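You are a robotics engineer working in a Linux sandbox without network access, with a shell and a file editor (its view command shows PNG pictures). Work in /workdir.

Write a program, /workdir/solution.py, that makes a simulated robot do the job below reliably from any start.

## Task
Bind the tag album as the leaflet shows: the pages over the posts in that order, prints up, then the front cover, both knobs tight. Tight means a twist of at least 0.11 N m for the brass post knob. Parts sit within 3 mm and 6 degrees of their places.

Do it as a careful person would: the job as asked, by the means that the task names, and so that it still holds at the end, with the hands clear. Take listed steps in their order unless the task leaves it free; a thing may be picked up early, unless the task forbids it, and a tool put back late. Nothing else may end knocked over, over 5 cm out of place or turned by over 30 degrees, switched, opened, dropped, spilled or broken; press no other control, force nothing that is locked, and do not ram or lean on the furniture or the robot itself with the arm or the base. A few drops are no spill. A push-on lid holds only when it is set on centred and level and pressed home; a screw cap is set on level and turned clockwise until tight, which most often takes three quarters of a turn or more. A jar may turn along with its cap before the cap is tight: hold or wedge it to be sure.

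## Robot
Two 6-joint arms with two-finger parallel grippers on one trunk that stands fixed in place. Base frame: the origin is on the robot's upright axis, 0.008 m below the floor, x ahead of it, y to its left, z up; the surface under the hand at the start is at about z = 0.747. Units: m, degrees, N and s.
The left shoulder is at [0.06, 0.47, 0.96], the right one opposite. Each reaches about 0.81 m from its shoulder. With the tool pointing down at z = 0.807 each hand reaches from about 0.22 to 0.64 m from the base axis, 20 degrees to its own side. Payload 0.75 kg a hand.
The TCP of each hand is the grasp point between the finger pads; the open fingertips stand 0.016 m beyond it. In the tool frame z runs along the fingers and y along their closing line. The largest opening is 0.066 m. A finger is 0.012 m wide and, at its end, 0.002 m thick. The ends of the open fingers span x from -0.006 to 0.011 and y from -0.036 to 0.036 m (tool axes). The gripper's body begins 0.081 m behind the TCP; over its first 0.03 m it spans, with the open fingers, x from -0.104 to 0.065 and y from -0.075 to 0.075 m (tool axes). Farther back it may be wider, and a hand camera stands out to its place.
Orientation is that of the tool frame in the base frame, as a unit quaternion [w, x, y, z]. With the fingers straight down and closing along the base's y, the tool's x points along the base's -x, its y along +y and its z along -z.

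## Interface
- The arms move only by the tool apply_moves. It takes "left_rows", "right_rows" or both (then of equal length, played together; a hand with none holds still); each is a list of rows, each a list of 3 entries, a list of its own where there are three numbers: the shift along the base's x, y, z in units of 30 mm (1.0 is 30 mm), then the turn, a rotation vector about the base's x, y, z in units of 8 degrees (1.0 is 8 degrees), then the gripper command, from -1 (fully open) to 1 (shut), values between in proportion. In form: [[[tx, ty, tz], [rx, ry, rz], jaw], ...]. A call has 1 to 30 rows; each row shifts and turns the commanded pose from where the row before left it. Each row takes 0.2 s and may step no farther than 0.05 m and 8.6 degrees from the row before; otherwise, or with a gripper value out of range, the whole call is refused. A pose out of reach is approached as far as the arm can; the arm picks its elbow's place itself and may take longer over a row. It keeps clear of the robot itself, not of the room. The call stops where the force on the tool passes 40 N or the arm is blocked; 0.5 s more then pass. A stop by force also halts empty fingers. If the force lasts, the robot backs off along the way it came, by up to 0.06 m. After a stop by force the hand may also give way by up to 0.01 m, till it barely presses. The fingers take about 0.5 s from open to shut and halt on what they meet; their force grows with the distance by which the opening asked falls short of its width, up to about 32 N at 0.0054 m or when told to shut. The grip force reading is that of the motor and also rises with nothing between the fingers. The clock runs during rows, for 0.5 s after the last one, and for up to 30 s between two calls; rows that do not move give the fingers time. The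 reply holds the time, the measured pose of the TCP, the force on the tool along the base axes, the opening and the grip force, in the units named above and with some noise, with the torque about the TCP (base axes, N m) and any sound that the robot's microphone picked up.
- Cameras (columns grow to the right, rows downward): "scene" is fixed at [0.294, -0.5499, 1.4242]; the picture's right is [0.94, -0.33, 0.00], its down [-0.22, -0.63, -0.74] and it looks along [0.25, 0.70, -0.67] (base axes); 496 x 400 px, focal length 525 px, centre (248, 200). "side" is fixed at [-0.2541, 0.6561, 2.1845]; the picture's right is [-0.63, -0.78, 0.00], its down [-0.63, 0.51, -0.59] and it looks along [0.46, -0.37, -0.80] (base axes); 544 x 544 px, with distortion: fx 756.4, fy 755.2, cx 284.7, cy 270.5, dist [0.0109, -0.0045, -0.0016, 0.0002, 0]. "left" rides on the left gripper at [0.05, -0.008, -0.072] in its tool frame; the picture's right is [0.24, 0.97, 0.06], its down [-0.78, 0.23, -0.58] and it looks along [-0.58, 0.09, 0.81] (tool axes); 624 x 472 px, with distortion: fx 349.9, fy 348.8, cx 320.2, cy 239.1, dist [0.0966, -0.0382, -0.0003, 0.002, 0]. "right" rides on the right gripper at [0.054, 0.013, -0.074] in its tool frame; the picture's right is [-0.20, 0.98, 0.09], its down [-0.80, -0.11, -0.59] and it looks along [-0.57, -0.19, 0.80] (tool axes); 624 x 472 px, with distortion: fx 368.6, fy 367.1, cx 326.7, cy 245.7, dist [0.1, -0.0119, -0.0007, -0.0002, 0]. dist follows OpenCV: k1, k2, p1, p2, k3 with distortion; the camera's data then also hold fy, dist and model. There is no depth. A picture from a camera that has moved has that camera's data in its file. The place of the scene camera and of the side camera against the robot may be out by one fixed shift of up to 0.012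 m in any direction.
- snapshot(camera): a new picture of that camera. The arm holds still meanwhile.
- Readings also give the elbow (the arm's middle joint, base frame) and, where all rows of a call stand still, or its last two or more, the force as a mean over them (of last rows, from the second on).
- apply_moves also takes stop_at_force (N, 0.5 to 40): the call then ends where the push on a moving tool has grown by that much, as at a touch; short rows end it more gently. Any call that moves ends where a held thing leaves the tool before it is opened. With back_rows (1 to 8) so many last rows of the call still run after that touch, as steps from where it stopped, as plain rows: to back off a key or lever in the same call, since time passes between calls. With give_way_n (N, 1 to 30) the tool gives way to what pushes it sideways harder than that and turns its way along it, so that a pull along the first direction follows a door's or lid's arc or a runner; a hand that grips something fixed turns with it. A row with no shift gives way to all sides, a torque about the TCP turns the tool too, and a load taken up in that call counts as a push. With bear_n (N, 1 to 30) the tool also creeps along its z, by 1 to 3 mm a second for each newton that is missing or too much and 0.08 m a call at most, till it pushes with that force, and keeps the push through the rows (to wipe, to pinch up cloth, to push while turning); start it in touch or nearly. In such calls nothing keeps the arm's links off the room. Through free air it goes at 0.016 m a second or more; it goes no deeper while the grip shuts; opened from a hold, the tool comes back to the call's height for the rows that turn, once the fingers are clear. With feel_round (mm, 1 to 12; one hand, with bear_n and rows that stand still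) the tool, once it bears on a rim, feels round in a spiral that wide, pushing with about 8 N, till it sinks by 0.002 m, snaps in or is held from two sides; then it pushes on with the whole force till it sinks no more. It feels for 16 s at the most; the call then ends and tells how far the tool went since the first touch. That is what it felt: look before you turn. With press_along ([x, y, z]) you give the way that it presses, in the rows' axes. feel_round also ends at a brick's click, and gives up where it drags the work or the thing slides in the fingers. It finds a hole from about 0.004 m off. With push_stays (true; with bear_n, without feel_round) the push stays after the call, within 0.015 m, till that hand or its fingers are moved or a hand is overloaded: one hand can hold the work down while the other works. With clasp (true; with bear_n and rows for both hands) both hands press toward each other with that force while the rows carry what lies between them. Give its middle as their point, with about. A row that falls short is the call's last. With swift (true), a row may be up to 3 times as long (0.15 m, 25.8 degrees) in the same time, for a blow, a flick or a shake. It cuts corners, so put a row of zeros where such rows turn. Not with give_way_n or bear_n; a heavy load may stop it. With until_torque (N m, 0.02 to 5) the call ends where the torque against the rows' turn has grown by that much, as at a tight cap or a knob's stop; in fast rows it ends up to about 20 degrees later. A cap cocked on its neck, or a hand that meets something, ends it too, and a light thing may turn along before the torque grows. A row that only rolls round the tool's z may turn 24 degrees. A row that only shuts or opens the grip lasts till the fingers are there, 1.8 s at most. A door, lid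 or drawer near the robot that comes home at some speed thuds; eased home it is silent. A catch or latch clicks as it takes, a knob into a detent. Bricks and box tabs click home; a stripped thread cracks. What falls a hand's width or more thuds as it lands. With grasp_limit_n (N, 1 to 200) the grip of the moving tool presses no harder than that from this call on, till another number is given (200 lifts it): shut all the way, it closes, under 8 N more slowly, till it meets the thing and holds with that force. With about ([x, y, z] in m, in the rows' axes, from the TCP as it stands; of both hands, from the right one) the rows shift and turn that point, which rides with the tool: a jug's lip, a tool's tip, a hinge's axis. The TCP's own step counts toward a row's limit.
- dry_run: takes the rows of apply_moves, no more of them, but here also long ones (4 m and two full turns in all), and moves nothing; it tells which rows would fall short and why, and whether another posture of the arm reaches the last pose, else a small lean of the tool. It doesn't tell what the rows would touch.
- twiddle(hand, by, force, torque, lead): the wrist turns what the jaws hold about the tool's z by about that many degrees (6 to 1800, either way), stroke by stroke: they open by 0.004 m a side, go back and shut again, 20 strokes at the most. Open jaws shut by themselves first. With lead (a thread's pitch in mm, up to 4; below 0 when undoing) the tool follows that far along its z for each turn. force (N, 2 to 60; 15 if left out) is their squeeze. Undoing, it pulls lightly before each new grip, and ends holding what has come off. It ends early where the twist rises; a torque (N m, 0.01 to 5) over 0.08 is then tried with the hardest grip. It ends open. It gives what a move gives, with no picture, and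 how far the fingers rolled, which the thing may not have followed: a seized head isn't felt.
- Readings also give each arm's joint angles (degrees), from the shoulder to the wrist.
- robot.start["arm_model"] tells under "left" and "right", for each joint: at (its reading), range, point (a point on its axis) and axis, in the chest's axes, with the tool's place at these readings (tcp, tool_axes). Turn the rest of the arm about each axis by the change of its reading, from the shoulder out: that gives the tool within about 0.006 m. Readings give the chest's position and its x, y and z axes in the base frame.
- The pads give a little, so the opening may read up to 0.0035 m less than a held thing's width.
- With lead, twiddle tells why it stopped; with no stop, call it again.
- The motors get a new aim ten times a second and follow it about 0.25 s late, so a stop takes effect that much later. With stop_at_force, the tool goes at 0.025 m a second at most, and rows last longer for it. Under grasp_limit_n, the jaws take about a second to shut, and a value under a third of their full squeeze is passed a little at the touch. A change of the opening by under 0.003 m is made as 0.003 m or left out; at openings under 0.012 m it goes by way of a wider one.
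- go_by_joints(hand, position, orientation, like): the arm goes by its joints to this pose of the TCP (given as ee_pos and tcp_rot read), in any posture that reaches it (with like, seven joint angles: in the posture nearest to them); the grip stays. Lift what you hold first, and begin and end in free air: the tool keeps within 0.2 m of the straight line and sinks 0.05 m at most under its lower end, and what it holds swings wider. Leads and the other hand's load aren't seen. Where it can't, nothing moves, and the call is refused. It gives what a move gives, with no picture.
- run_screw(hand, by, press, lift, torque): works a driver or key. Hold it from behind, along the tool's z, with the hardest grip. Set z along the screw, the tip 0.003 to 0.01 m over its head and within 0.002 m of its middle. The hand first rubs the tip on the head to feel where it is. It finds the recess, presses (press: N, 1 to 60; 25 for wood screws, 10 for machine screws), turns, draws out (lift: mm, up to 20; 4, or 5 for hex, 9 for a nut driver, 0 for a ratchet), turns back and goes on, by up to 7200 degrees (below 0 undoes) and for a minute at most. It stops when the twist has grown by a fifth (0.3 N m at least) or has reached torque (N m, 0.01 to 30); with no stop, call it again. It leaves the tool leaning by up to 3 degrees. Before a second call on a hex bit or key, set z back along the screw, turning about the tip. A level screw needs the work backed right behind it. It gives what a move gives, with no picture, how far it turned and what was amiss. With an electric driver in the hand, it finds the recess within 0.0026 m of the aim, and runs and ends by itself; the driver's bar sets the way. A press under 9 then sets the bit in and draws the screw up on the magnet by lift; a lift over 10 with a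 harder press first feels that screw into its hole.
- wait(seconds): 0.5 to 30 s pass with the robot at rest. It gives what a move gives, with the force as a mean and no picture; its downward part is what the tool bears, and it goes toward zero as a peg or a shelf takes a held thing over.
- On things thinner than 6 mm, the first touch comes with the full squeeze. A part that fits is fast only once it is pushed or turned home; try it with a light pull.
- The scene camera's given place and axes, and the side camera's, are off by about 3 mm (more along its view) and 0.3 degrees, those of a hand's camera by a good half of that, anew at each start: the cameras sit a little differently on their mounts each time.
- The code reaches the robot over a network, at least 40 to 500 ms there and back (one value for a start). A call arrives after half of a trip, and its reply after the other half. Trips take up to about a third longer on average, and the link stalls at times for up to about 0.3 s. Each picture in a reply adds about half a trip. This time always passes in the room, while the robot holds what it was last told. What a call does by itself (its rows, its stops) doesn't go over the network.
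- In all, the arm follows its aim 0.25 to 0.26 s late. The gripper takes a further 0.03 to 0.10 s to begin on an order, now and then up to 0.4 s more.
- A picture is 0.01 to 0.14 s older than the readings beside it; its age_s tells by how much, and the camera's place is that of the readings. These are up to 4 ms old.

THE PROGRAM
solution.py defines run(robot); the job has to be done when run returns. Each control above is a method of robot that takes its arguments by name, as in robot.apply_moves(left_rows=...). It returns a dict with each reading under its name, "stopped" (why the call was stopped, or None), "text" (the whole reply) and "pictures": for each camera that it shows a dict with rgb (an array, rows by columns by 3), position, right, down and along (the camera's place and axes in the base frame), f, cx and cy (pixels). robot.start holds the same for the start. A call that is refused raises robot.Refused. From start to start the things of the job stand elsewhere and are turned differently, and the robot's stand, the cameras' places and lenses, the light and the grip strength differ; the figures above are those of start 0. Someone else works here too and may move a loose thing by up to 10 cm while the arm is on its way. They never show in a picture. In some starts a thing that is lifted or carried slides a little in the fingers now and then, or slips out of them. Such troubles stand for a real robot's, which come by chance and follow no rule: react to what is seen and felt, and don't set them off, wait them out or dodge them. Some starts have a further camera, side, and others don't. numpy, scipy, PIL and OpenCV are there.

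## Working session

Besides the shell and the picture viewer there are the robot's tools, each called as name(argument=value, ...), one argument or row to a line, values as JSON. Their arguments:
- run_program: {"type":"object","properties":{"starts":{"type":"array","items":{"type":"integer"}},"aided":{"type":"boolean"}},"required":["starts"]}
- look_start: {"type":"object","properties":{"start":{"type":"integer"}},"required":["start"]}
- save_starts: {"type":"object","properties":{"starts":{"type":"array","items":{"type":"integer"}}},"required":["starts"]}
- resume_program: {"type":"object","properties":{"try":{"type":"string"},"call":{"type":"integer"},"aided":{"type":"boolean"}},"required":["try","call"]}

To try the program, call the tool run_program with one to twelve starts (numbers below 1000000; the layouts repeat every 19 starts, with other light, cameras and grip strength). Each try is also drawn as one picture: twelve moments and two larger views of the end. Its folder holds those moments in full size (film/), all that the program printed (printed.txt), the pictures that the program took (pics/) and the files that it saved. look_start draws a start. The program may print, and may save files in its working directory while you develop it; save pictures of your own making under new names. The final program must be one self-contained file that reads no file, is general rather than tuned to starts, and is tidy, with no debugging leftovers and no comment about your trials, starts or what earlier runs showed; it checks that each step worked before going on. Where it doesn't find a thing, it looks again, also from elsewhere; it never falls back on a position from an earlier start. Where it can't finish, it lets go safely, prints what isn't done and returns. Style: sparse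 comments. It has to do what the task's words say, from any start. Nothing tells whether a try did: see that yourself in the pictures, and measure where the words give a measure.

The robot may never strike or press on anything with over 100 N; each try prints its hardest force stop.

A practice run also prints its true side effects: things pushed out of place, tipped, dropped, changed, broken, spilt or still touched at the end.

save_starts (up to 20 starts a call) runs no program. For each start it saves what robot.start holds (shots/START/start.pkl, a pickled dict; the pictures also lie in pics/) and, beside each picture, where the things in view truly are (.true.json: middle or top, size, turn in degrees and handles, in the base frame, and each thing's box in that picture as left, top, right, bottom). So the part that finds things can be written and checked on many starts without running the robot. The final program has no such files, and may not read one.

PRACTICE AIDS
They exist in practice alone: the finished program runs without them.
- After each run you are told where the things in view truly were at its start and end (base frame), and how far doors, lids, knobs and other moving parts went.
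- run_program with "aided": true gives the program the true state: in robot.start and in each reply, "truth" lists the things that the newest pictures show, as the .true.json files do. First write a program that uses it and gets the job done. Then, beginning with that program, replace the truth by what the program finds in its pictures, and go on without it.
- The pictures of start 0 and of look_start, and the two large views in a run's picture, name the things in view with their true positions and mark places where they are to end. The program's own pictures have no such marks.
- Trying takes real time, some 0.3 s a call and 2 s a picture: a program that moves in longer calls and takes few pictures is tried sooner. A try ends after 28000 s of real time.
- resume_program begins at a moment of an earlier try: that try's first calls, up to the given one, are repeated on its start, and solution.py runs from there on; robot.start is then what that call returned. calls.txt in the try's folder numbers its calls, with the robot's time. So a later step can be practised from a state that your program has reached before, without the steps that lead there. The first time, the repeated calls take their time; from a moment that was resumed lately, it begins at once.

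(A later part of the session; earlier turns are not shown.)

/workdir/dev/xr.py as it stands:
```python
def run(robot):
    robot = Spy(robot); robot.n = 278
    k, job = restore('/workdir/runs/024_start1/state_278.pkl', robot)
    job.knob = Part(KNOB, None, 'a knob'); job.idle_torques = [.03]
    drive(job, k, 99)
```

```bash
cd /workdir && cat src/g_job.py
```

```text
# ---------------------------------------------------------------- the job

MIDDLE, ASIDE = (0.31, 0.0), (0.285, -0.15)
WIND = 150 * DEG
TIGHT = 0.14


class Job(Hands):
    def __init__(self, robot):
        super().__init__(robot)
        self.binder, self.idle_torques = None, [0.03]

    def attempt(self, step, *args):
        """Does a step, and after any trouble frees the hands and begins it anew."""
        trouble = None
        for _ in range(9):
            try:
                if trouble:
                    self.free_hands()
                return step(*args)
            except Trouble as error:
                trouble = error
        raise trouble

    def free_hands(self):
        for arm in self.arms:
            part = arm.load
            if part and arm.width > 8 * MM:
                for T in self.free_places(arm, part):
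                    if arm.load and arm.can(T @ inv(arm.held)):
                        self.put(arm, T)
                if arm.load:
                    self.touch_down(arm, self.table)
            if arm.load:
                self.let_go(arm)
                part.T, part.lost = flat(np.r_[part.T[:2, 3], self.table + 10 * MM], yaw_of(part.T)), True
                self.binder = None
            elif arm.opening < NARROW:
                arm.grip(NARROW)
            self.rise(arm)

    def over_album(self, arm):
        hands = [tips_at(self.album.T[:3, 3], yaw_of(self.album.T) + side * 90 * DEG) for side in (-1, 1)]
        return arm.within_reach(min(hands, key=lambda T: abs(heading(T))))

    def see_album(self, arm):
        arm.opening = OPEN
        view = self.inspect(arm, self.album, self.over_album(arm))
        self.level_album(arm)
        return view

    def level_album(self, arm):
        """Takes the album's height as the median of what this arm has seen."""
        arm.levels.append(self.album.T[2, 3])
        self.album.T[2, 3], self.binder = np.median(arm.levels), arm
        if self.better_place():
            raise Trouble('the album has moved')

    def better_place(self):
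        """Where the album should go: between the arms for the pages, near one of them for the knobs."""
        place, leeway = (ASIDE, 0.07) if self.front in self.stack else (MIDDLE, 0.03)
        return place if norm(self.album.T[:2, 3] - place) > leeway else None

    def bring_album(self):
        self.find(self.album)
        place = self.better_place()
        if place:
            other = self.in_the_way(self.album, place)
            if other:
                self.carry(other, self.free_places)
            self.binder, self.arms[0].levels, self.arms[1].levels = None, [], []
            self.carry(self.album, lambda arm, part: self.lying(part, [place]))

    def fetch(self, part, seats):
        """Takes a part so that it can be set down in one of these poses on the album."""
        def goals(arm):
            return [[raised(self.album.T @ seat, dz) for dz in (-0.04, 0.015)] for seat in seats]

        self.find(part)
        if not self.choose(part, goals):
            self.carry(part, self.free_places)
        plan = self.choose(part, goals)
        if plan is None:
            raise Trouble(f'{part.name} cannot be brought to the album')
        arm, grasp, _ = plan
        if arm is not self.binder:
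            self.see_album(arm)
        self.take(arm, part, grasp)
        return arm

    def see_posts(self, arm, seat, which):
        """Measures the posts from close by, past the part in the hand."""
        top, views, unseen = POST_H * self.scale, [], which
        for margin in (14, 20, 30):
            over = raised(self.album.T @ seat, 13 * MM) @ inv(arm.held)
            points = self.post_points(unseen, top, top - 5 * MM)
            T = next(self.vantages(arm, over, points, margin * 3 * MM, margin), None)
            if T is None:
                raise Trouble(f'{arm.load.name} has turned in the hand')
            if norm(arm.at()[:2, 3] - T[:2, 3]) > 0.07:
                self.travel(arm, self.aloft(arm, T), 0.7)
            arm.go(T, speed=0.4)
            view = arm.look()
            if not self.in_hand(arm, view):
                continue
            view.blot(view.hidden, apply(inv(view.T) @ arm.load.T, arm.load.shape.body * self.scale), 1)
            views.append(view)
            posts = BrassFit(views, self.posts(which), self.album.T, slack(3, 0.4, 0.1, 1.5), (14, 8, 5, 3, 3))
            unseen = [k for k, hits in zip(which, posts.hits) if hits < 12 or posts.share < 0.4]
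            if not unseen:
                break
        if unseen == which:
            self.binder = None
            raise Trouble('the posts are not where they were')
        self.album.T = levelled(posts.T)

    def offer(self, arm, seat, which):
        """Brings the held part's holes over the tips of these posts; gives the holes' middle and the tips' height."""
        self.see_posts(arm, seat, which)
        tip = (HOLES[which].mean(0) + Z * POST_H) * self.scale
        entry, point = self.album.T @ seat @ inv(arm.held), apply(arm.held @ inv(seat), tip)
        z = apply(self.album.T, tip)[2]
        self.lower(arm, entry, point, 1.2 * MM, 10 * MM)
        arm.swing(point, z + 4 * MM)
        arm.aim(entry, point, 0.6 * MM)
        return point, z

    def thread(self, arm, part, seat):
        """Slides a held part over the posts and down to the stack."""
        for _ in range(4):
            point, z = self.offer(arm, seat, BOTH)
            if arm.swing(point, z - 6.5 * MM, True) > z - 4.5 * MM:
                arm.swing(point, z - 7.5 * MM, True, 1.5 * MM)
            seen = self.in_hand(arm, arm.look())
            if seen and apply(part.T, (HOLES - Z * part.shape.thick) * self.scale)[:, 2].max() < z - 3 * MM:
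                break
            arm.swing(point, z + 13 * MM)
        else:
            self.binder = None
            raise Trouble(f'{part.name} does not go over the posts')
        goal = raised(self.album.T, self.height() + part.shape.thick * self.scale) @ inv(arm.held)
        floor = self.album.T[2, 3] + self.height() + 6 * MM * abs(goal[2, 0])
        arm.go(raised(goal, max(floor - apply(goal, TIPS)[2], 0) + 3 * MM), speed=0.15, touching=True)
        self.let_go(arm)

    def on_posts(self, part):
        """Whether a part lies where the posts must pass through its holes."""
        gap = step_to(self.album.T, levelled(part.T))
        return norm(gap[:2]) < 7 * MM and abs(gap[5]) < 7 * DEG and gap[2] < (POST_H + MM) * self.scale

    def bind(self, part):
        """Lays a page or the front cover on the stack."""
        self.find(part)
        if not self.on_posts(part):
            self.bring_album()
            seat = shift(z=(POST_H + part.shape.thick) * self.scale)
            self.thread(self.fetch(part, [seat]), part, seat)
        arm = self.binder or self.nearest_arms(part.T)[0]
        self.stack.append(part)
        try:
            part.T = raised(self.album.T, self.height())
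            self.inspect(arm, part, self.over_album(arm))
            if not self.on_posts(part):
                self.binder = None
                raise Trouble(f'{part.name} is not on the posts')
            if part.T[2, 3] > self.album.T[2, 3] + self.height() + 2.5 * MM or tilt_of(part.T) > 4 * DEG:
                spine = apply(part.T, HOLES.mean(0) * 0.6)
                self.stroke(spine, np.r_[spine[:2], self.album.T[2, 3] + self.height()], heading(self.over_album(arm)))
                raise Trouble(f'{part.name} sticks on the posts')
        except Trouble:
            self.stack.pop()
            raise
        arm.levels.append(part.T[2, 3] - self.height())
        self.album.T = flat(np.r_[part.T[:2, 3], np.median(arm.levels)], yaw_of(part.T))

    def wound_back(self, arm, T):
        """This hand pose, rolled back as far as the wrist allows."""
        return arm.at(np.r_[arm.solve(T)[:5], -WIND])

    def holds(self, arm):
        """Pulls lightly on the knob in the hand, and sees whether the cover comes along."""
        before = arm.look()
        arm.swing(TIPS, arm.tips()[2] + 6 * MM, True)
        after = arm.look()
        edges = np.vstack([FRONT.P + FRONT.N * d * MM for d in (-2, -1, 1, 2)])
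        edges = apply(raised(self.album.T, self.height()), edges * self.scale)
        old, new = (view.pix(apply(inv(view.T), edges)) for view in (before, after))
        seen = before.shows(old) & after.shows(new)
        along, behind = (norm(tint(before.sample(old)) - tint(after.sample(uv)))[seen].sum() for uv in (old, new))
        return along < behind

    def start_thread(self, arm, point, z):
        """Turns the knob on the post's tip till it sinks into the thread."""
        held = arm.held
        for n in range(3):
            if n:
                arm.roll(-WIND - arm.q[5])
            if arm.swing(point, z - 6 * MM, True) > z - 2.5 * MM:
                arm.swing(point, z - 5 * MM, True, (1.2 + 0.5 * n) * MM)
            arm.roll(WIND - arm.q[5])
            if apply(arm.at(), point)[2] < z - 2.8 * MM:
                self.in_hand(arm, arm.look())
                if not strays(held, arm.held, slack(0.7, 0.7, 5, 5)):
                    return True
                break
        return self.holds(arm)

    def cap(self, k):
        """Sets a knob on a post."""
        top = (HOLES[k] + Z * (POST_H + KNOB.thick)) * self.scale
        arm = self.fetch(self.knob, [flat(top, yaw * DEG) for yaw in (0, 90, -90)])
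        held, hand = arm.held, self.wound_back(arm, tips_at(apply(self.album.T, top)))
        point, z = self.offer(arm, flat(top, yaw_of(inv(self.album.T) @ hand @ held)), [k])
        self.in_hand(arm, arm.look())
        if strays(held, arm.held, slack(1, 1, 5, 5)):
            raise Trouble('the knob has slid in the hand')
        self.binder = None
        if not self.start_thread(arm, point, z):
            raise Trouble('the knob does not go on its post')
        arm.swing(point, z - 5 * MM, True)
        arm.press(0)
        self.let_go(arm)
        self.knob = Part(KNOB, None, self.knob.name)

    def grip_knob(self, arm, k):
        """Takes a new grip on a knob that is on its post, with the wrist wound back."""
        def hand():
            return self.wound_back(arm, tips_at(self.post_points([k], self.height() + 6 * MM)[0]))

        arm.opening = OPEN
        if norm(arm.tips() - apply(hand(), TIPS)) < 10 * MM:
            arm.swing(TIPS, apply(hand(), TIPS)[2] + 16 * MM)
            arm.roll(-WIND - arm.q[5])
        else:
            self.travel(arm, self.aloft(arm, hand()))
        if not self.spot(self.album, arm.look()):
            self.inspect(arm, self.album, hand())
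        self.level_album(arm)
        if norm(arm.tips() - apply(hand(), TIPS)) > 24 * MM:
            self.travel(arm, self.aloft(arm, hand()))
        arm.opening = NARROW
        self.lower(arm, hand(), TIPS, 0.7 * MM, 16 * MM)
        self.sink(arm, apply(hand(), TIPS)[2], 0)
        arm.grip(0, HARDEST)
        if abs(arm.width - 2 * KNOB.half[0] * self.scale) > 3.5 * MM:
            raise Trouble('the knob is not on its post')

    def turn_knob(self, arm, press, seated):
        """Turns a gripped knob through one stroke, in small steps once it is seated; gives the twist reached."""
        twists, start = [], arm.q
        arm.press(press if seated else 5)
        while arm.q[5] < WIND - 5 * DEG and len(twists) < 6:
            arm.roll(7 * DEG if seated else min(38 * DEG, WIND - arm.q[5]))
            twists.append(arm.torque - np.median(self.idle_torques))
            if max(twists[-3:]) < 0.07:
                self.idle_torques.append(arm.torque)
                if len(twists) > 2 or not seated:
                    twists, seated = [], False
            elif not seated:
                arm.press(press)
                seated = True
            if len(twists) > 2 and np.mean(twists[-3:]) > TIGHT:
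                break
        arm.roll(-1 * DEG)
        arm.press(0, start)
        arm.grip(NARROW)
        return np.mean(sorted(twists)[-3:]) if len(twists) > 2 else 0

    def fasten(self, k, seated=False):
        """Runs a knob down its post, pressing the album on the table so that it doesn't turn along."""
        self.bring_album()
        arm, press = self.nearest_arms(self.album.T)[0], 8
        knobs = list(self.knobs_in(self.see_album(arm)))
        if not any(norm(p - self.post_points([k], self.height() + 9 * MM)[0]) < 14 * MM for p in knobs):
            self.cap(k)
        for _ in range(16):
            self.grip_knob(arm, k)
            twist = self.turn_knob(arm, press, seated)
            if twist > TIGHT:
                return
            seated = twist > 0.07
            press = min(press + 2 * seated, 14)
        raise Trouble('a knob does not get tight')

    def park(self):
        for arm in self.arms:
            self.rise(arm)
            self.dismiss(arm)
            arm.play()

    def steps(self):
        yield 'finding the parts', self.survey
        yield 'reading the leaflet', self.read_leaflet
        for part in [*self.pages, self.front]:
            yield f'laying {part.name}', self.bind, part
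        for k, name in enumerate(('first', 'second')):
            yield f'screwing the {name} knob on', self.fasten, k
        yield 'checking the first knob', self.fasten, 0, True
        yield 'clearing the hands', self.park


def run(robot):
    job = Job(robot)
    for name, *step in job.steps():
        try:
            job.attempt(*step)
        except (Trouble, robot.Refused) as trouble:
            print(f'Not done: {name} and all that follows it, since {trouble}.')
            try:
                job.attempt(job.free_hands)
                job.attempt(job.park)
            except (Trouble, robot.Refused):
                print('Not done: clearing the hands.')
            return
    print('The album is bound.')
```

```bash
cd /workdir && cat src/f_hands.py; cat dev/full.py dev/build.sh dev/res.sh
```

```text
# ---------------------------------------------------------------- taking and putting down

FIRM, HARDEST = 16, 200
NARROW = 36 * MM


def squared(held, axis):
    """A part's pose in the tool's frame once the jaws have centred it and closed along this axis of it."""
    R = np.zeros((3, 3))
    R[:, axis], R[:, 2] = Y * np.sign(held[1, axis]), unit(held[:3, 2] * [1, 0, 1])
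    R[:, 1 - axis] = np.cross(R[:, 2], R[:, axis]) * (-1) ** axis
    return pose(R, held[:3, 3] * [1, 0, 1])


def tips_at(p, yaw=0.0, lean=0.0):
    return hand_pose(p, yaw, lean) @ shift(z=-TIP)


class Hands(Bench):
    def grasps(self, part, any_way=False):
        """Hand poses in a part's frame, the easiest first. Flat parts are taken by their long edges."""
        depth = part.shape.thick * self.scale
        if part is self.knob:
            for lean, yaw in itertools.product(range(0, 47 if any_way else 1, 3), sorted(range(-165, 181, 15), key=abs)):
                yield tips_at(Z * (3.5 * MM + 0.05 * MM * lean - depth), yaw * DEG, lean * DEG)
            return
        offsets, skews = ((0, 18, -18, 33), (0, -7, 7, -13, 13)) if any_way else ((0,), (0,))
        options = itertools.product(range(0, 47 if any_way else 13, 2), offsets, skews, (-1, 1))
        for lean, offset, skew, side in sorted(options, key=lambda o: o[0] + 0.2 * abs(o[1]) + 0.3 * abs(o[2])):
            yield tips_at([0, -side * offset * MM, -depth], (90 * side + skew) * DEG, lean * DEG)

    def opening(self, part):
        return NARROW if part is self.knob else OPEN

    def has_room(self, part, hand):
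        """Whether the open fingers keep clear of the other things."""
        if any(norm(apply(hand, TIPS) - snag) < 10 * MM for snag in part.snags):
            return False
        half = self.opening(part) / 2
        ends = [(x, side * (half + y), TIP) for x in (-5 * MM, 5 * MM) for y in (-4 * MM, 2 * MM) for side in (-1, 1)]
        for other in self.others(part):
            P = apply(inv(other.T) @ hand, ends) / self.scale
            top = POST_H if other is self.album else -1.5 * MM
            if np.any(np.all(np.abs(P[:, :2]) < other.shape.half, 1) & (P[:, 2] < top)):
                return False
        return True

    def choose(self, part, goals, any_way=False):
        """The first grasp with which an arm reaches the part and all the poses of one of its goals."""
        if tilt_of(part.T) < 22 * DEG:
            for grasp, arm in itertools.product(self.grasps(part, any_way), self.nearest_arms(part.T)):
                if arm.can(part.T @ grasp) and self.has_room(part, part.T @ grasp):
                    for goal in goals(arm):
                        if all(arm.can(T @ grasp) for T in goal):
                            return arm, grasp, goal
        return None

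    def lower(self, arm, T, point, within, hover):
        """Brings a point of the tool to where a swing of the shoulder leads it to pose T."""
        arm.go(arm.above(T, point, hover), speed=0.5)
        arm.aim(T, point, within)

    def sink(self, arm, z, press=2 * MM):
        return any(arm.swing(TIPS, z - press, True) < z + 1.4 * MM for _ in range(3))

    def touch_down(self, arm, lowest):
        for z in np.linspace(arm.tips()[2], lowest, int(abs(arm.tips()[2] - lowest) / (16 * MM)) + 2)[1:]:
            if arm.swing(TIPS, z, True) > z + 8 * MM:
                break

    def in_hand(self, arm, view):
        """Measures the held part's pose in the tool's frame."""
        part, T, up = arm.load, arm.at() @ arm.held, 0
        if arm.width < 1.4 * part.shape.half[0] * self.scale:
            raise Trouble(f'{part.name} is not in the hand')
        if part is self.knob:
            part.T = BrassFit([view], [KNOB.body * self.scale], T, slack(0.1, 0.1, 0.1, 0.1) + np.r_[X, 0, 0, 0] * 3 * MM).T
        else:
            if part is not self.album:
                fit = self.track(view, part, T)
            elif self.stack:
                up = self.height()
                fit = self.track(view, self.stack[-1], T @ shift(z=up))
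            else:
                fit = Fit(view, BACK, self.scene.seen(view, T), posts=POST_H)
            if not (fit and fit.good):
                return False
            part.T = self.scene.placed(view, fit) @ shift(z=-up)
        arm.held = inv(arm.at()) @ part.T
        return True

    def take(self, arm, part, grasp):
        planned, small = part.T, part is self.knob
        arm.opening = self.opening(part)
        if small:
            self.inspect(arm, part, tips_at(part.T[:3, 3], heading(grasp) - np.copysign(100 * DEG, heading(grasp) + arm.sign)))
        self.inspect(arm, part, part.T @ grasp)
        if strays(planned, part.T, slack(10, 15, 5, 8)):
            raise Trouble(f'{part.name} has moved')
        arm.go(self.aloft(arm, part.T @ grasp))
        planned, pile = part.T, self.height() * (part is self.album)
        for _ in range(3):
            aimed = part.T
            self.lower(arm, raised(part.T @ grasp, pile), TIPS, *np.array((0.8, 18) if small else (1.2, 14)) * MM)
            if not self.spot(part, arm.look()) or strays(planned, part.T, slack(9, 6, 7, 8)):
                raise Trouble(f'{part.name} has moved')
            if not strays(aimed, part.T, slack(1.2 if small else 2.5, 4, 4, 4)):
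                break
        z = apply(part.T @ grasp, TIPS)[2]
        if pile and self.sink(arm, z + pile):
            arm.go(raised(part.T @ grasp, 3 * MM), speed=0.15, touching=True)
        if arm.tips()[2] > z + 25 * MM or not self.sink(arm, z, 0 if small else 2 * MM):
            part.snags.append(apply(part.T @ grasp, TIPS))
            raise Trouble(f'the fingers do not get down beside {part.name}')
        arm.grip(0, HARDEST if small else FIRM)
        held = inv(arm.at()) @ part.T
        arm.load, arm.held = part, squared(held @ flat((0, 0, 0), heading(grasp)), 1) if small else squared(held, 0)
        part.sights, part.snags = [], []
        if small:
            self.in_hand(arm, arm.look())
        self.rise(arm, 0.3)

    def let_go(self, arm):
        part, arm.load = arm.load, None
        part.T = arm.at() @ arm.held
        arm.grip(self.opening(part))

    def put(self, arm, T):
        """Sets the held part down on the table."""
        part = arm.load
        self.travel(arm, self.aloft(arm, T @ inv(arm.held)), 0.7)
        self.in_hand(arm, arm.look())
        goal = T @ inv(arm.held)
        touch = max(apply(goal, TIPS)[2], self.table + 6 * MM * abs(goal[2, 0]) - MM)
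        arm.go(arm.above(goal, TIPS, (self.clear(arm) - self.table) / 2), speed=0.4)
        self.touch_down(arm, touch - 6 * MM)
        z = T[2, 3] + min(arm.tips()[2] - touch, 2 * MM)
        arm.press(0)
        self.let_go(arm)
        part.T = flat(np.r_[part.T[:2, 3], z], yaw_of(part.T) * (part is not self.knob))

    def lying(self, part, places):
        """Poses of a part that lies at these places, lengthwise from the robot, the smaller turn first."""
        yaws = (0, 90, -90, 180) if part is self.knob else (90, -90)
        yaws = sorted(np.array(yaws) * DEG, key=lambda yaw: abs(wrap(yaw - yaw_of(part.T))))
        return [flat((x, y, self.table + part.shape.thick * self.scale), yaw) for x, y in places for yaw in yaws]

    def in_the_way(self, part, place):
        half = part.shape.half[::-1] * self.scale + [12 * MM, 16 * MM]
        for other in self.others(part):
            rim = outline(*np.outer(other.shape.half * self.scale, [-1, 1]).ravel(), 5 * MM)[1]
            if np.any(np.all(np.abs(apply(other.T, rim)[:, :2] - place) < half, 1)):
                return other
        return None

    def free_places(self, arm, part):
        places = [(0.28, arm.sign * y) for y in (0.15, 0.22, 0.29, 0.36)]
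        return self.lying(part, [place for place in places if not self.in_the_way(part, place)])

    def carry(self, part, places):
        """Moves a part to one of the poses that places(arm, part) gives."""
        plan = self.choose(part, lambda arm: [[T] for T in places(arm, part)], any_way=True)
        if plan is None:
            self.drag(part)
            raise Trouble(f'{part.name} cannot be taken where it lies')
        arm, grasp, (goal,) = plan
        self.take(arm, part, grasp)
        self.put(arm, goal)

    def stroke(self, start, end, yaw):
        """Presses the fingertips on a point, and moves them from there to another."""
        for lean, arm in itertools.product(np.arange(0, 61, 10) * DEG, self.nearest_arms(shift(*start))):
            out = start - arm.shoulder
            way = np.arctan2(out[1], out[0]) if lean else yaw
            A, B = tips_at(start, way, lean), tips_at(end - Z * 4 * MM, way, lean)
            if arm.can(A) and arm.can(B):
                arm.opening = 14 * MM
                self.travel(arm, self.aloft(arm, A))
                self.lower(arm, A, TIPS, 2 * MM, 14 * MM)
                arm.swing(TIPS, start[2] - 4 * MM, True)
                arm.follow([arm.solve(shift(*p - end) @ B, arm.q) for p in np.linspace(start, end, 10)], touching=True)
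                self.rise(arm)
                arm.opening = OPEN
                return
        raise Trouble('a part is out of reach')

    def drag(self, part):
        """Draws a leaning, far or hemmed-in part into the open."""
        start = part.T[:3, 3]
        nearest = min((other.T[:3, 3] for other in self.others(part)), key=lambda p: norm(p - start), default=start + X)
        way = start - nearest if norm(start - nearest) < 0.11 else -start
        if tilt_of(part.T) > 15 * DEG:
            way = part.T[:3, 2]
        end = np.r_[start[:2] + unit(way[:2]) * 45 * MM, self.table + part.shape.thick * self.scale]
        part.T, part.lost, part.snags = flat(end, yaw_of(part.T)), True, []
        self.stroke(start, end, wrap(2 * np.arctan2(way[1], way[0])) / 2)
def run(robot):
    drive(Job(Spy(robot)))
#!/bin/bash
cd /workdir
if [ -z "$1" ]; then cat src/[a-z]_*.py > solution.py; else cat src/[a-z]_*.py dev/hooks.py "$@" > solution.py; fi
python3 -m py_compile solution.py && wc -l solution.py
#!/bin/bash
# res.sh RUN CALL [LAST]: dev build that resumes from a kept state
cd /workdir; R=$(ls -d runs/$1* | head -1)
cat > dev/xr.py <<X
def run(robot):
    robot = Spy(robot); robot.n = $2
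    k, job = restore('/workdir/$R/state_$2.pkl', robot)
    $4
    drive(job, k, ${3:-99})
X
dev/build.sh dev/xr.py
```

```bash
cd /workdir && cat src/e_bench.py
```

```text
# ---------------------------------------------------------------- moving about and finding things

RACK, CLEAR = 19 * MM, 72 * MM
BOTH = [0, 1]


def strays(A, B, limits):
    return bool(np.any(np.abs(step_to(A, B)) > limits))


class Bench:
    """The arms, and what they have seen of the things on the table."""

    def __init__(self, robot):
        self.arms = left, right = [Arm(robot, 'left'), Arm(robot, 'right')]
        left.other, right.other = right, left
        self.scene = Scene(self.arms)
        self.table = 0.75
        self.album, self.knob = Part(BACK, None, 'the back cover'), Part(KNOB, None, 'a knob')
        self.pages, self.front, self.stack = [], None, []

    @property
    def scale(self):
        return self.scene.scale

    def height(self):
        """Height of the stack's top face over the back cover's."""
        return max(sum(part.shape.thick + INK for part in self.stack) - INK, 0) * self.scale

    def posts(self, which=BOTH):
        return [post_bodies(self.height() / self.scale)[k] * self.scale for k in which]

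    def post_points(self, which, *heights):
        return np.vstack([apply(self.album.T, HOLES[which] * self.scale + Z * z) for z in heights])

    def others(self, part):
        things = [self.album, self.knob, self.front, *self.pages]
        return [p for p in things if p is not part and not p.lost and p not in self.stack]

    def nearest_arms(self, T):
        return sorted(self.arms, key=lambda arm: norm(arm.shoulder - T[:3, 3]))

    def clear(self, arm):
        """The height at which the fingertips travel; the filled album is only just lifted."""
        return self.table + (14 * MM if arm.load is self.album and self.stack else CLEAR)

    def aloft(self, arm, T):
        return arm.within_reach(raised(T, max(self.clear(arm) - apply(T, TIPS)[2], 0)))

    def rise(self, arm, speed=0.4):
        if arm.tips()[2] < self.clear(arm) - 8 * MM:
            arm.go(self.aloft(arm, arm.at()), speed=speed)

    def dismiss(self, arm):
        """Queues the arm's way out of the middle."""
        if not arm.queue and arm.at()[1, 3] * arm.sign < 0.27:
            here = self.aloft(arm, arm.at())
            arm.plan(arm.route(here, hand_pose([0.36, arm.sign * 0.33, self.table + 0.16])))

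    def travel(self, arm, T, speed=1.0):
        """Goes to a high pose by way of the clear height, with the other arm out of the way."""
        if arm.queue:
            arm.play()
        self.dismiss(arm.other)
        way = np.linspace(arm.at()[:2, 3], T[:2, 3], 8)
        if arm.other.queue and norm(way - arm.other.at()[:2, 3]).min() < 0.26:
            arm.other.play()
        self.rise(arm)
        arm.go(T, speed=speed)

    def facing(self, arm, target, height, yaw=0.0, lean=0.0):
        """A hand pose whose camera has the target in the free part of its picture."""
        T = hand_pose(np.r_[target[:2], self.table + height], yaw, lean)
        eye = T @ arm.eye()
        ray = eye[:3, :3] @ [0, -0.25, 1]
        hit = eye[:3, 3] + ray * (target[2] - eye[2, 3]) / ray[2]
        return arm.within_reach(shift(*(target - hit)) @ T)

    def vantages(self, arm, T, points, span=0.14, margin=30):
        """Poses near T, turned like it, from which the points show beside the fingers and what they hold."""
        view = arm.lens
        view.hidden[:] = 0
        arm.blot_fingers(view, arm.width if arm.load else arm.opening)
        if arm.load:
            view.blot(view.hidden, apply(inv(arm.eye()) @ arm.held, arm.load.shape.body * self.scale), 2)
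        free = cv2.distanceTransform(np.pad(1 - view.hidden[1:-1, 1:-1], 1), cv2.DIST_L2, 3)
        steps = np.linspace(-1, 1, 29)
        moves = np.array(list(itertools.product(steps, steps, (0, 0.15, 0.3)))) * span
        moves = moves[norm(apply(T, arm.wrist) + moves - arm.shoulder) < REACH]
        if not len(moves):
            return
        room = view.sample(view.pix(apply(inv(T @ arm.eye()), points - moves[:, None])), free)
        room = np.minimum(room / margin, 1)
        score = room.mean(1) + room.min(1) / 2 - 0.28 * norm(moves * [1, 1, 2]) / span
        while len(moves):
            best = moves[np.argmax(score)]
            if arm.can(shift(*best) @ T):
                yield shift(*best) @ T
            apart = norm(moves - best) > 0.3 * span
            moves, score = moves[apart], score[apart]

    def search(self, found, near):
        """Looks over the table, nearest places first, till found(view) is true."""
        places = [np.array([x, y, self.table]) for x in (0.31, 0.53) for y in (0.01, -0.2, 0.2, -0.4, 0.4)]
        places = [np.r_[near[:2], self.table]] + sorted(places, key=lambda p: norm(p[:2] - near[:2]))
        for height, yaw in ((0.17, 0), (0.13, 70)):
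            for place in places:
                arm = self.arms[int(place[1] < 0)]
                T = self.facing(arm, place, height, -arm.sign * yaw * DEG)
                T[0, 3] = max(T[0, 3], 0.27)
                if arm.can(arm.within_reach(T)):
                    arm.opening = OPEN
                    self.travel(arm, arm.within_reach(T))
                    if found(arm.look()):
                        return True
        return False

    # ------------------------------------------------------------ the first look round

    def note(self, view):
        """Adds a picture to the calibration; tells whether all printed parts are known by now."""
        self.scene.note(view.arm, view, find_prints(view))
        latest = list(dict.fromkeys(sighting[2] for sighting in self.scene.sightings[::-1]))
        if latest:
            self.table = np.median([p.T[2, 3] for p in latest]) - RACK
        self.front = next((p for p in latest if p.shape is FRONT), None)
        self.pages = []
        for part in latest:
            if part.shape is PAGE and all(abs(wrap(part.hue - p.hue)) > 10 * DEG for p in self.pages):
                self.pages.append(part)
        return self.front is not None and len(self.pages) >= len(HUES)

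    def survey(self):
        """Finds the parts and calibrates both arms on them."""
        rounds = ((0.23, 0, 0), (0.13, 0, 28), (0.11, 0, -18), (0.1, -75, 0), (0.1, 0, 0), (0.1, 80, 0), (0.1, 160, 0))
        for height, yaw, lean in rounds:
            for arm in self.arms:
                mine = [p.T[:3, 3] for p in self.scene.parts if p.T[1, 3] * arm.sign > 0]
                focus = np.mean(mine, 0) if mine else np.array([0.5, 0.2 * arm.sign, self.table])
                focus[:2] = min(focus[0], 0.52), arm.sign * max(arm.sign * focus[1], 0.18)
                arm.plan(arm.route(self.facing(arm, focus, height, -arm.sign * yaw * DEG, lean * DEG)))
            self.arms[0].play()
            for arm in self.arms:
                self.note(arm.look())
        for arm in self.arms:
            arm.mask_margin = 5
            for y, height, yaw in ((0.04, 0.17, 0), (0.02, 0.12, 45)):
                self.travel(arm, hand_pose([0.42, arm.sign * y, self.table + height], -arm.sign * yaw * DEG))
                view = arm.look()
                complete = self.note(view)
                self.spot(self.album, view)
        if not (complete or self.search(self.note, arm.tips())):
            raise Trouble('some pages or the front cover are nowhere to be seen')
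        misses = wrap(np.array([p.hue for p in self.pages])[:, None] - np.array(list(HUES.values())) * DEG)
        for i, k in zip(*linear_sum_assignment(misses ** 2)):
            self.pages[i].name = f'the {list(HUES)[k]} page'
        self.pages, self.front.name = [p for p in self.pages if p.name], 'the front cover'

    def read_leaflet(self):
        """Sorts the pages as the leaflet behind the parts shows them."""
        self.find(self.album)
        for (x, height), aside in itertools.product(((0.42, 0.25), (0.34, 0.32)), (0, -0.12, 0.12)):
            middle = np.array([0.82, self.album.T[1, 3] + aside, self.table + 0.155])
            arm = self.arms[int(middle[1] < 0)]
            place, angles = [x, arm.sign * max(abs(middle[1]), 0.1), self.table + height], np.array([0, 45 * DEG])
            for _ in range(3):
                eye = hand_pose(place, *angles) @ arm.eye()
                for sign, ray in ((1, unit(middle - eye[:3, 3])), (-1, unit(eye[:3, :3] @ [0, -0.38, 1]))):
                    angles += sign * np.array([np.arctan2(ray[1], ray[0]), np.arcsin(ray[2])])
            self.travel(arm, hand_pose(place, *angles))
            order = page_order(arm.look(), middle, np.array([p.hue for p in self.pages]))
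            if order is not None:
                self.pages = [self.pages[k] for k in order]
                return
        raise Trouble('the leaflet cannot be read')

    # ------------------------------------------------------------ keeping track of things

    def track(self, view, part, T):
        """The best fit of a printed part, near this pose or anywhere else in the picture."""
        guess = self.scene.seen(view, T)
        posts = POST_H - self.height() / self.scale if part in self.stack else 0
        fits = [Fit(view, part.shape, guess, reaches, posts) for reaches in ((6, 4, 3, 2.5), (24, 14, 8, 5, 3, 2.5))]
        if not any(f.good and f.share > 0.85 and part.resembles(f) for f in fits):
            fits += find_prints(view, 70 * DEG)
        return max((f for f in fits if f.good and part.resembles(f)), key=lambda f: f.share, default=None)

    def spot_print(self, view, part, T):
        fit = self.track(view, part, T)
        T = fit and self.scene.placed(view, fit)
        return self.scene.resting(view, fit) if fit and tilt_of(T) < 3 * DEG else T

    def album_guesses(self, view):
        yield levelled(self.album.T)
        s, eye = self.scale, view.T[:3, 3]
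        z = self.table + BACK.thick * s
        spots = [eye + ray * (z + POST_H * s / 2 - eye[2]) / ray[2] for ray, _ in brass_spots(view) if ray[2] < -0.3]
        for a, b in itertools.permutations(spots, 2):
            if abs(norm(a - b) - norm(HOLES[0] - HOLES[1]) * s) < 9 * MM:
                yield flat(np.r_[(a + b)[:2] / 2, z], np.arctan2(b[0] - a[0], a[1] - b[1])) @ shift(-HOLES[0, 0] * s)

    def spot_album(self, view):
        if self.stack:
            T = self.spot_print(view, self.stack[-1], raised(self.album.T, self.height()))
            return None if T is None else raised(levelled(T), -self.height())
        for guess in itertools.islice(self.album_guesses(view), 40):
            posts = BrassFit([view], self.posts(), guess, slack(10, 0.3, 0.1, 10))
            if posts.good:
                if Fit(view, BACK, self.scene.seen(view, posts.T), (8, 5, 3, 2.5), POST_H, slack(3, 3, 0.5, 3)).good:
                    return levelled(posts.T)
        return None

    def knobs_in(self, view):
        """Middles of the knobs in a picture, at the distances that their sizes suggest."""
        s, eye, body = self.scale, view.T[:3, 3], (KNOB.body + Z * KNOB.thick / 2) * self.scale
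        for ray, size in brass_spots(view):
            depths = (self.table + np.array([55, 7]) * MM - eye[2]) / min(ray[2], -0.01)
            depth = 17 * MM * s / size ** 0.5
            if ray[2] < -0.3 and 0.7 * depths[0] < depth < 1.5 * depths[1]:
                fit = BrassFit([view], [body], shift(*eye + ray * np.clip(depth, *depths)), slack(20, 20, 0.1, 0.1))
                if fit.good and fit.hits[0] >= 24 and brass_share(view, apply(fit.T, body)) > 0.6:
                    yield fit.T[:3, 3]

    def in_album(self, p):
        return np.all(np.abs(apply(inv(self.album.T), p)[:2]) < (BACK.half + [0, TAB]) * self.scale)

    def spot_knob(self, view):
        """The nearest loose knob; its height comes from crossing this line of sight with earlier ones."""
        knob, eye = self.knob, view.T[:3, 3]
        loose = [p for p in self.knobs_in(view) if -12 * MM < p[2] - self.table < 30 * MM and not self.in_album(p)]
        middle = min(loose, key=lambda p: norm(p - knob.T[:3, 3]), default=None)
        if middle is None:
            return None
        ray = unit(middle - eye)
        sight = [(middle, np.eye(3) - 0.995 * np.outer(ray, ray))]
        for knob.sights in (knob.sights[-4:] + sight, sight):
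            crossing = np.linalg.solve(sum(W for _, W in knob.sights), sum(W @ p for p, W in knob.sights))
            if all(norm(W @ (p - crossing)) < 2 * MM and norm(p - crossing) < 25 * MM for p, W in knob.sights):
                break
        return raised(shift(*eye + ray * (crossing[2] - eye[2]) / ray[2]), KNOB.thick * self.scale / 2)

    def spot(self, part, view):
        """Updates a part's pose from a picture; tells whether it shows there."""
        if part is self.album:
            T = self.spot_album(view)
        else:
            T = self.spot_knob(view) if part is self.knob else self.spot_print(view, part, part.T)
        if T is not None:
            part.T, part.lost = T, False
        return T is not None

    def find(self, part):
        if part.lost and not self.search(lambda view: self.spot(part, view), part.T[:3, 3]):
            raise Trouble(f'{part.name} is nowhere to be seen')

    def inspect(self, arm, part, hand):
        """Looks at a part from near this hand pose, and again from elsewhere if it doesn't show."""
        top = raised(part.T, self.height() * (part is self.album))
        corners = apply(top, outline(*np.outer(part.shape.half * self.scale, [-1, 1]).ravel(), 1)[0])
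        for T in itertools.islice(self.vantages(arm, self.aloft(arm, hand), corners), 3):
            self.travel(arm, T)
            view = arm.look()
            if self.spot(part, view):
                return view
        part.lost = True
        raise Trouble(f'{part.name} is not where it was')
```

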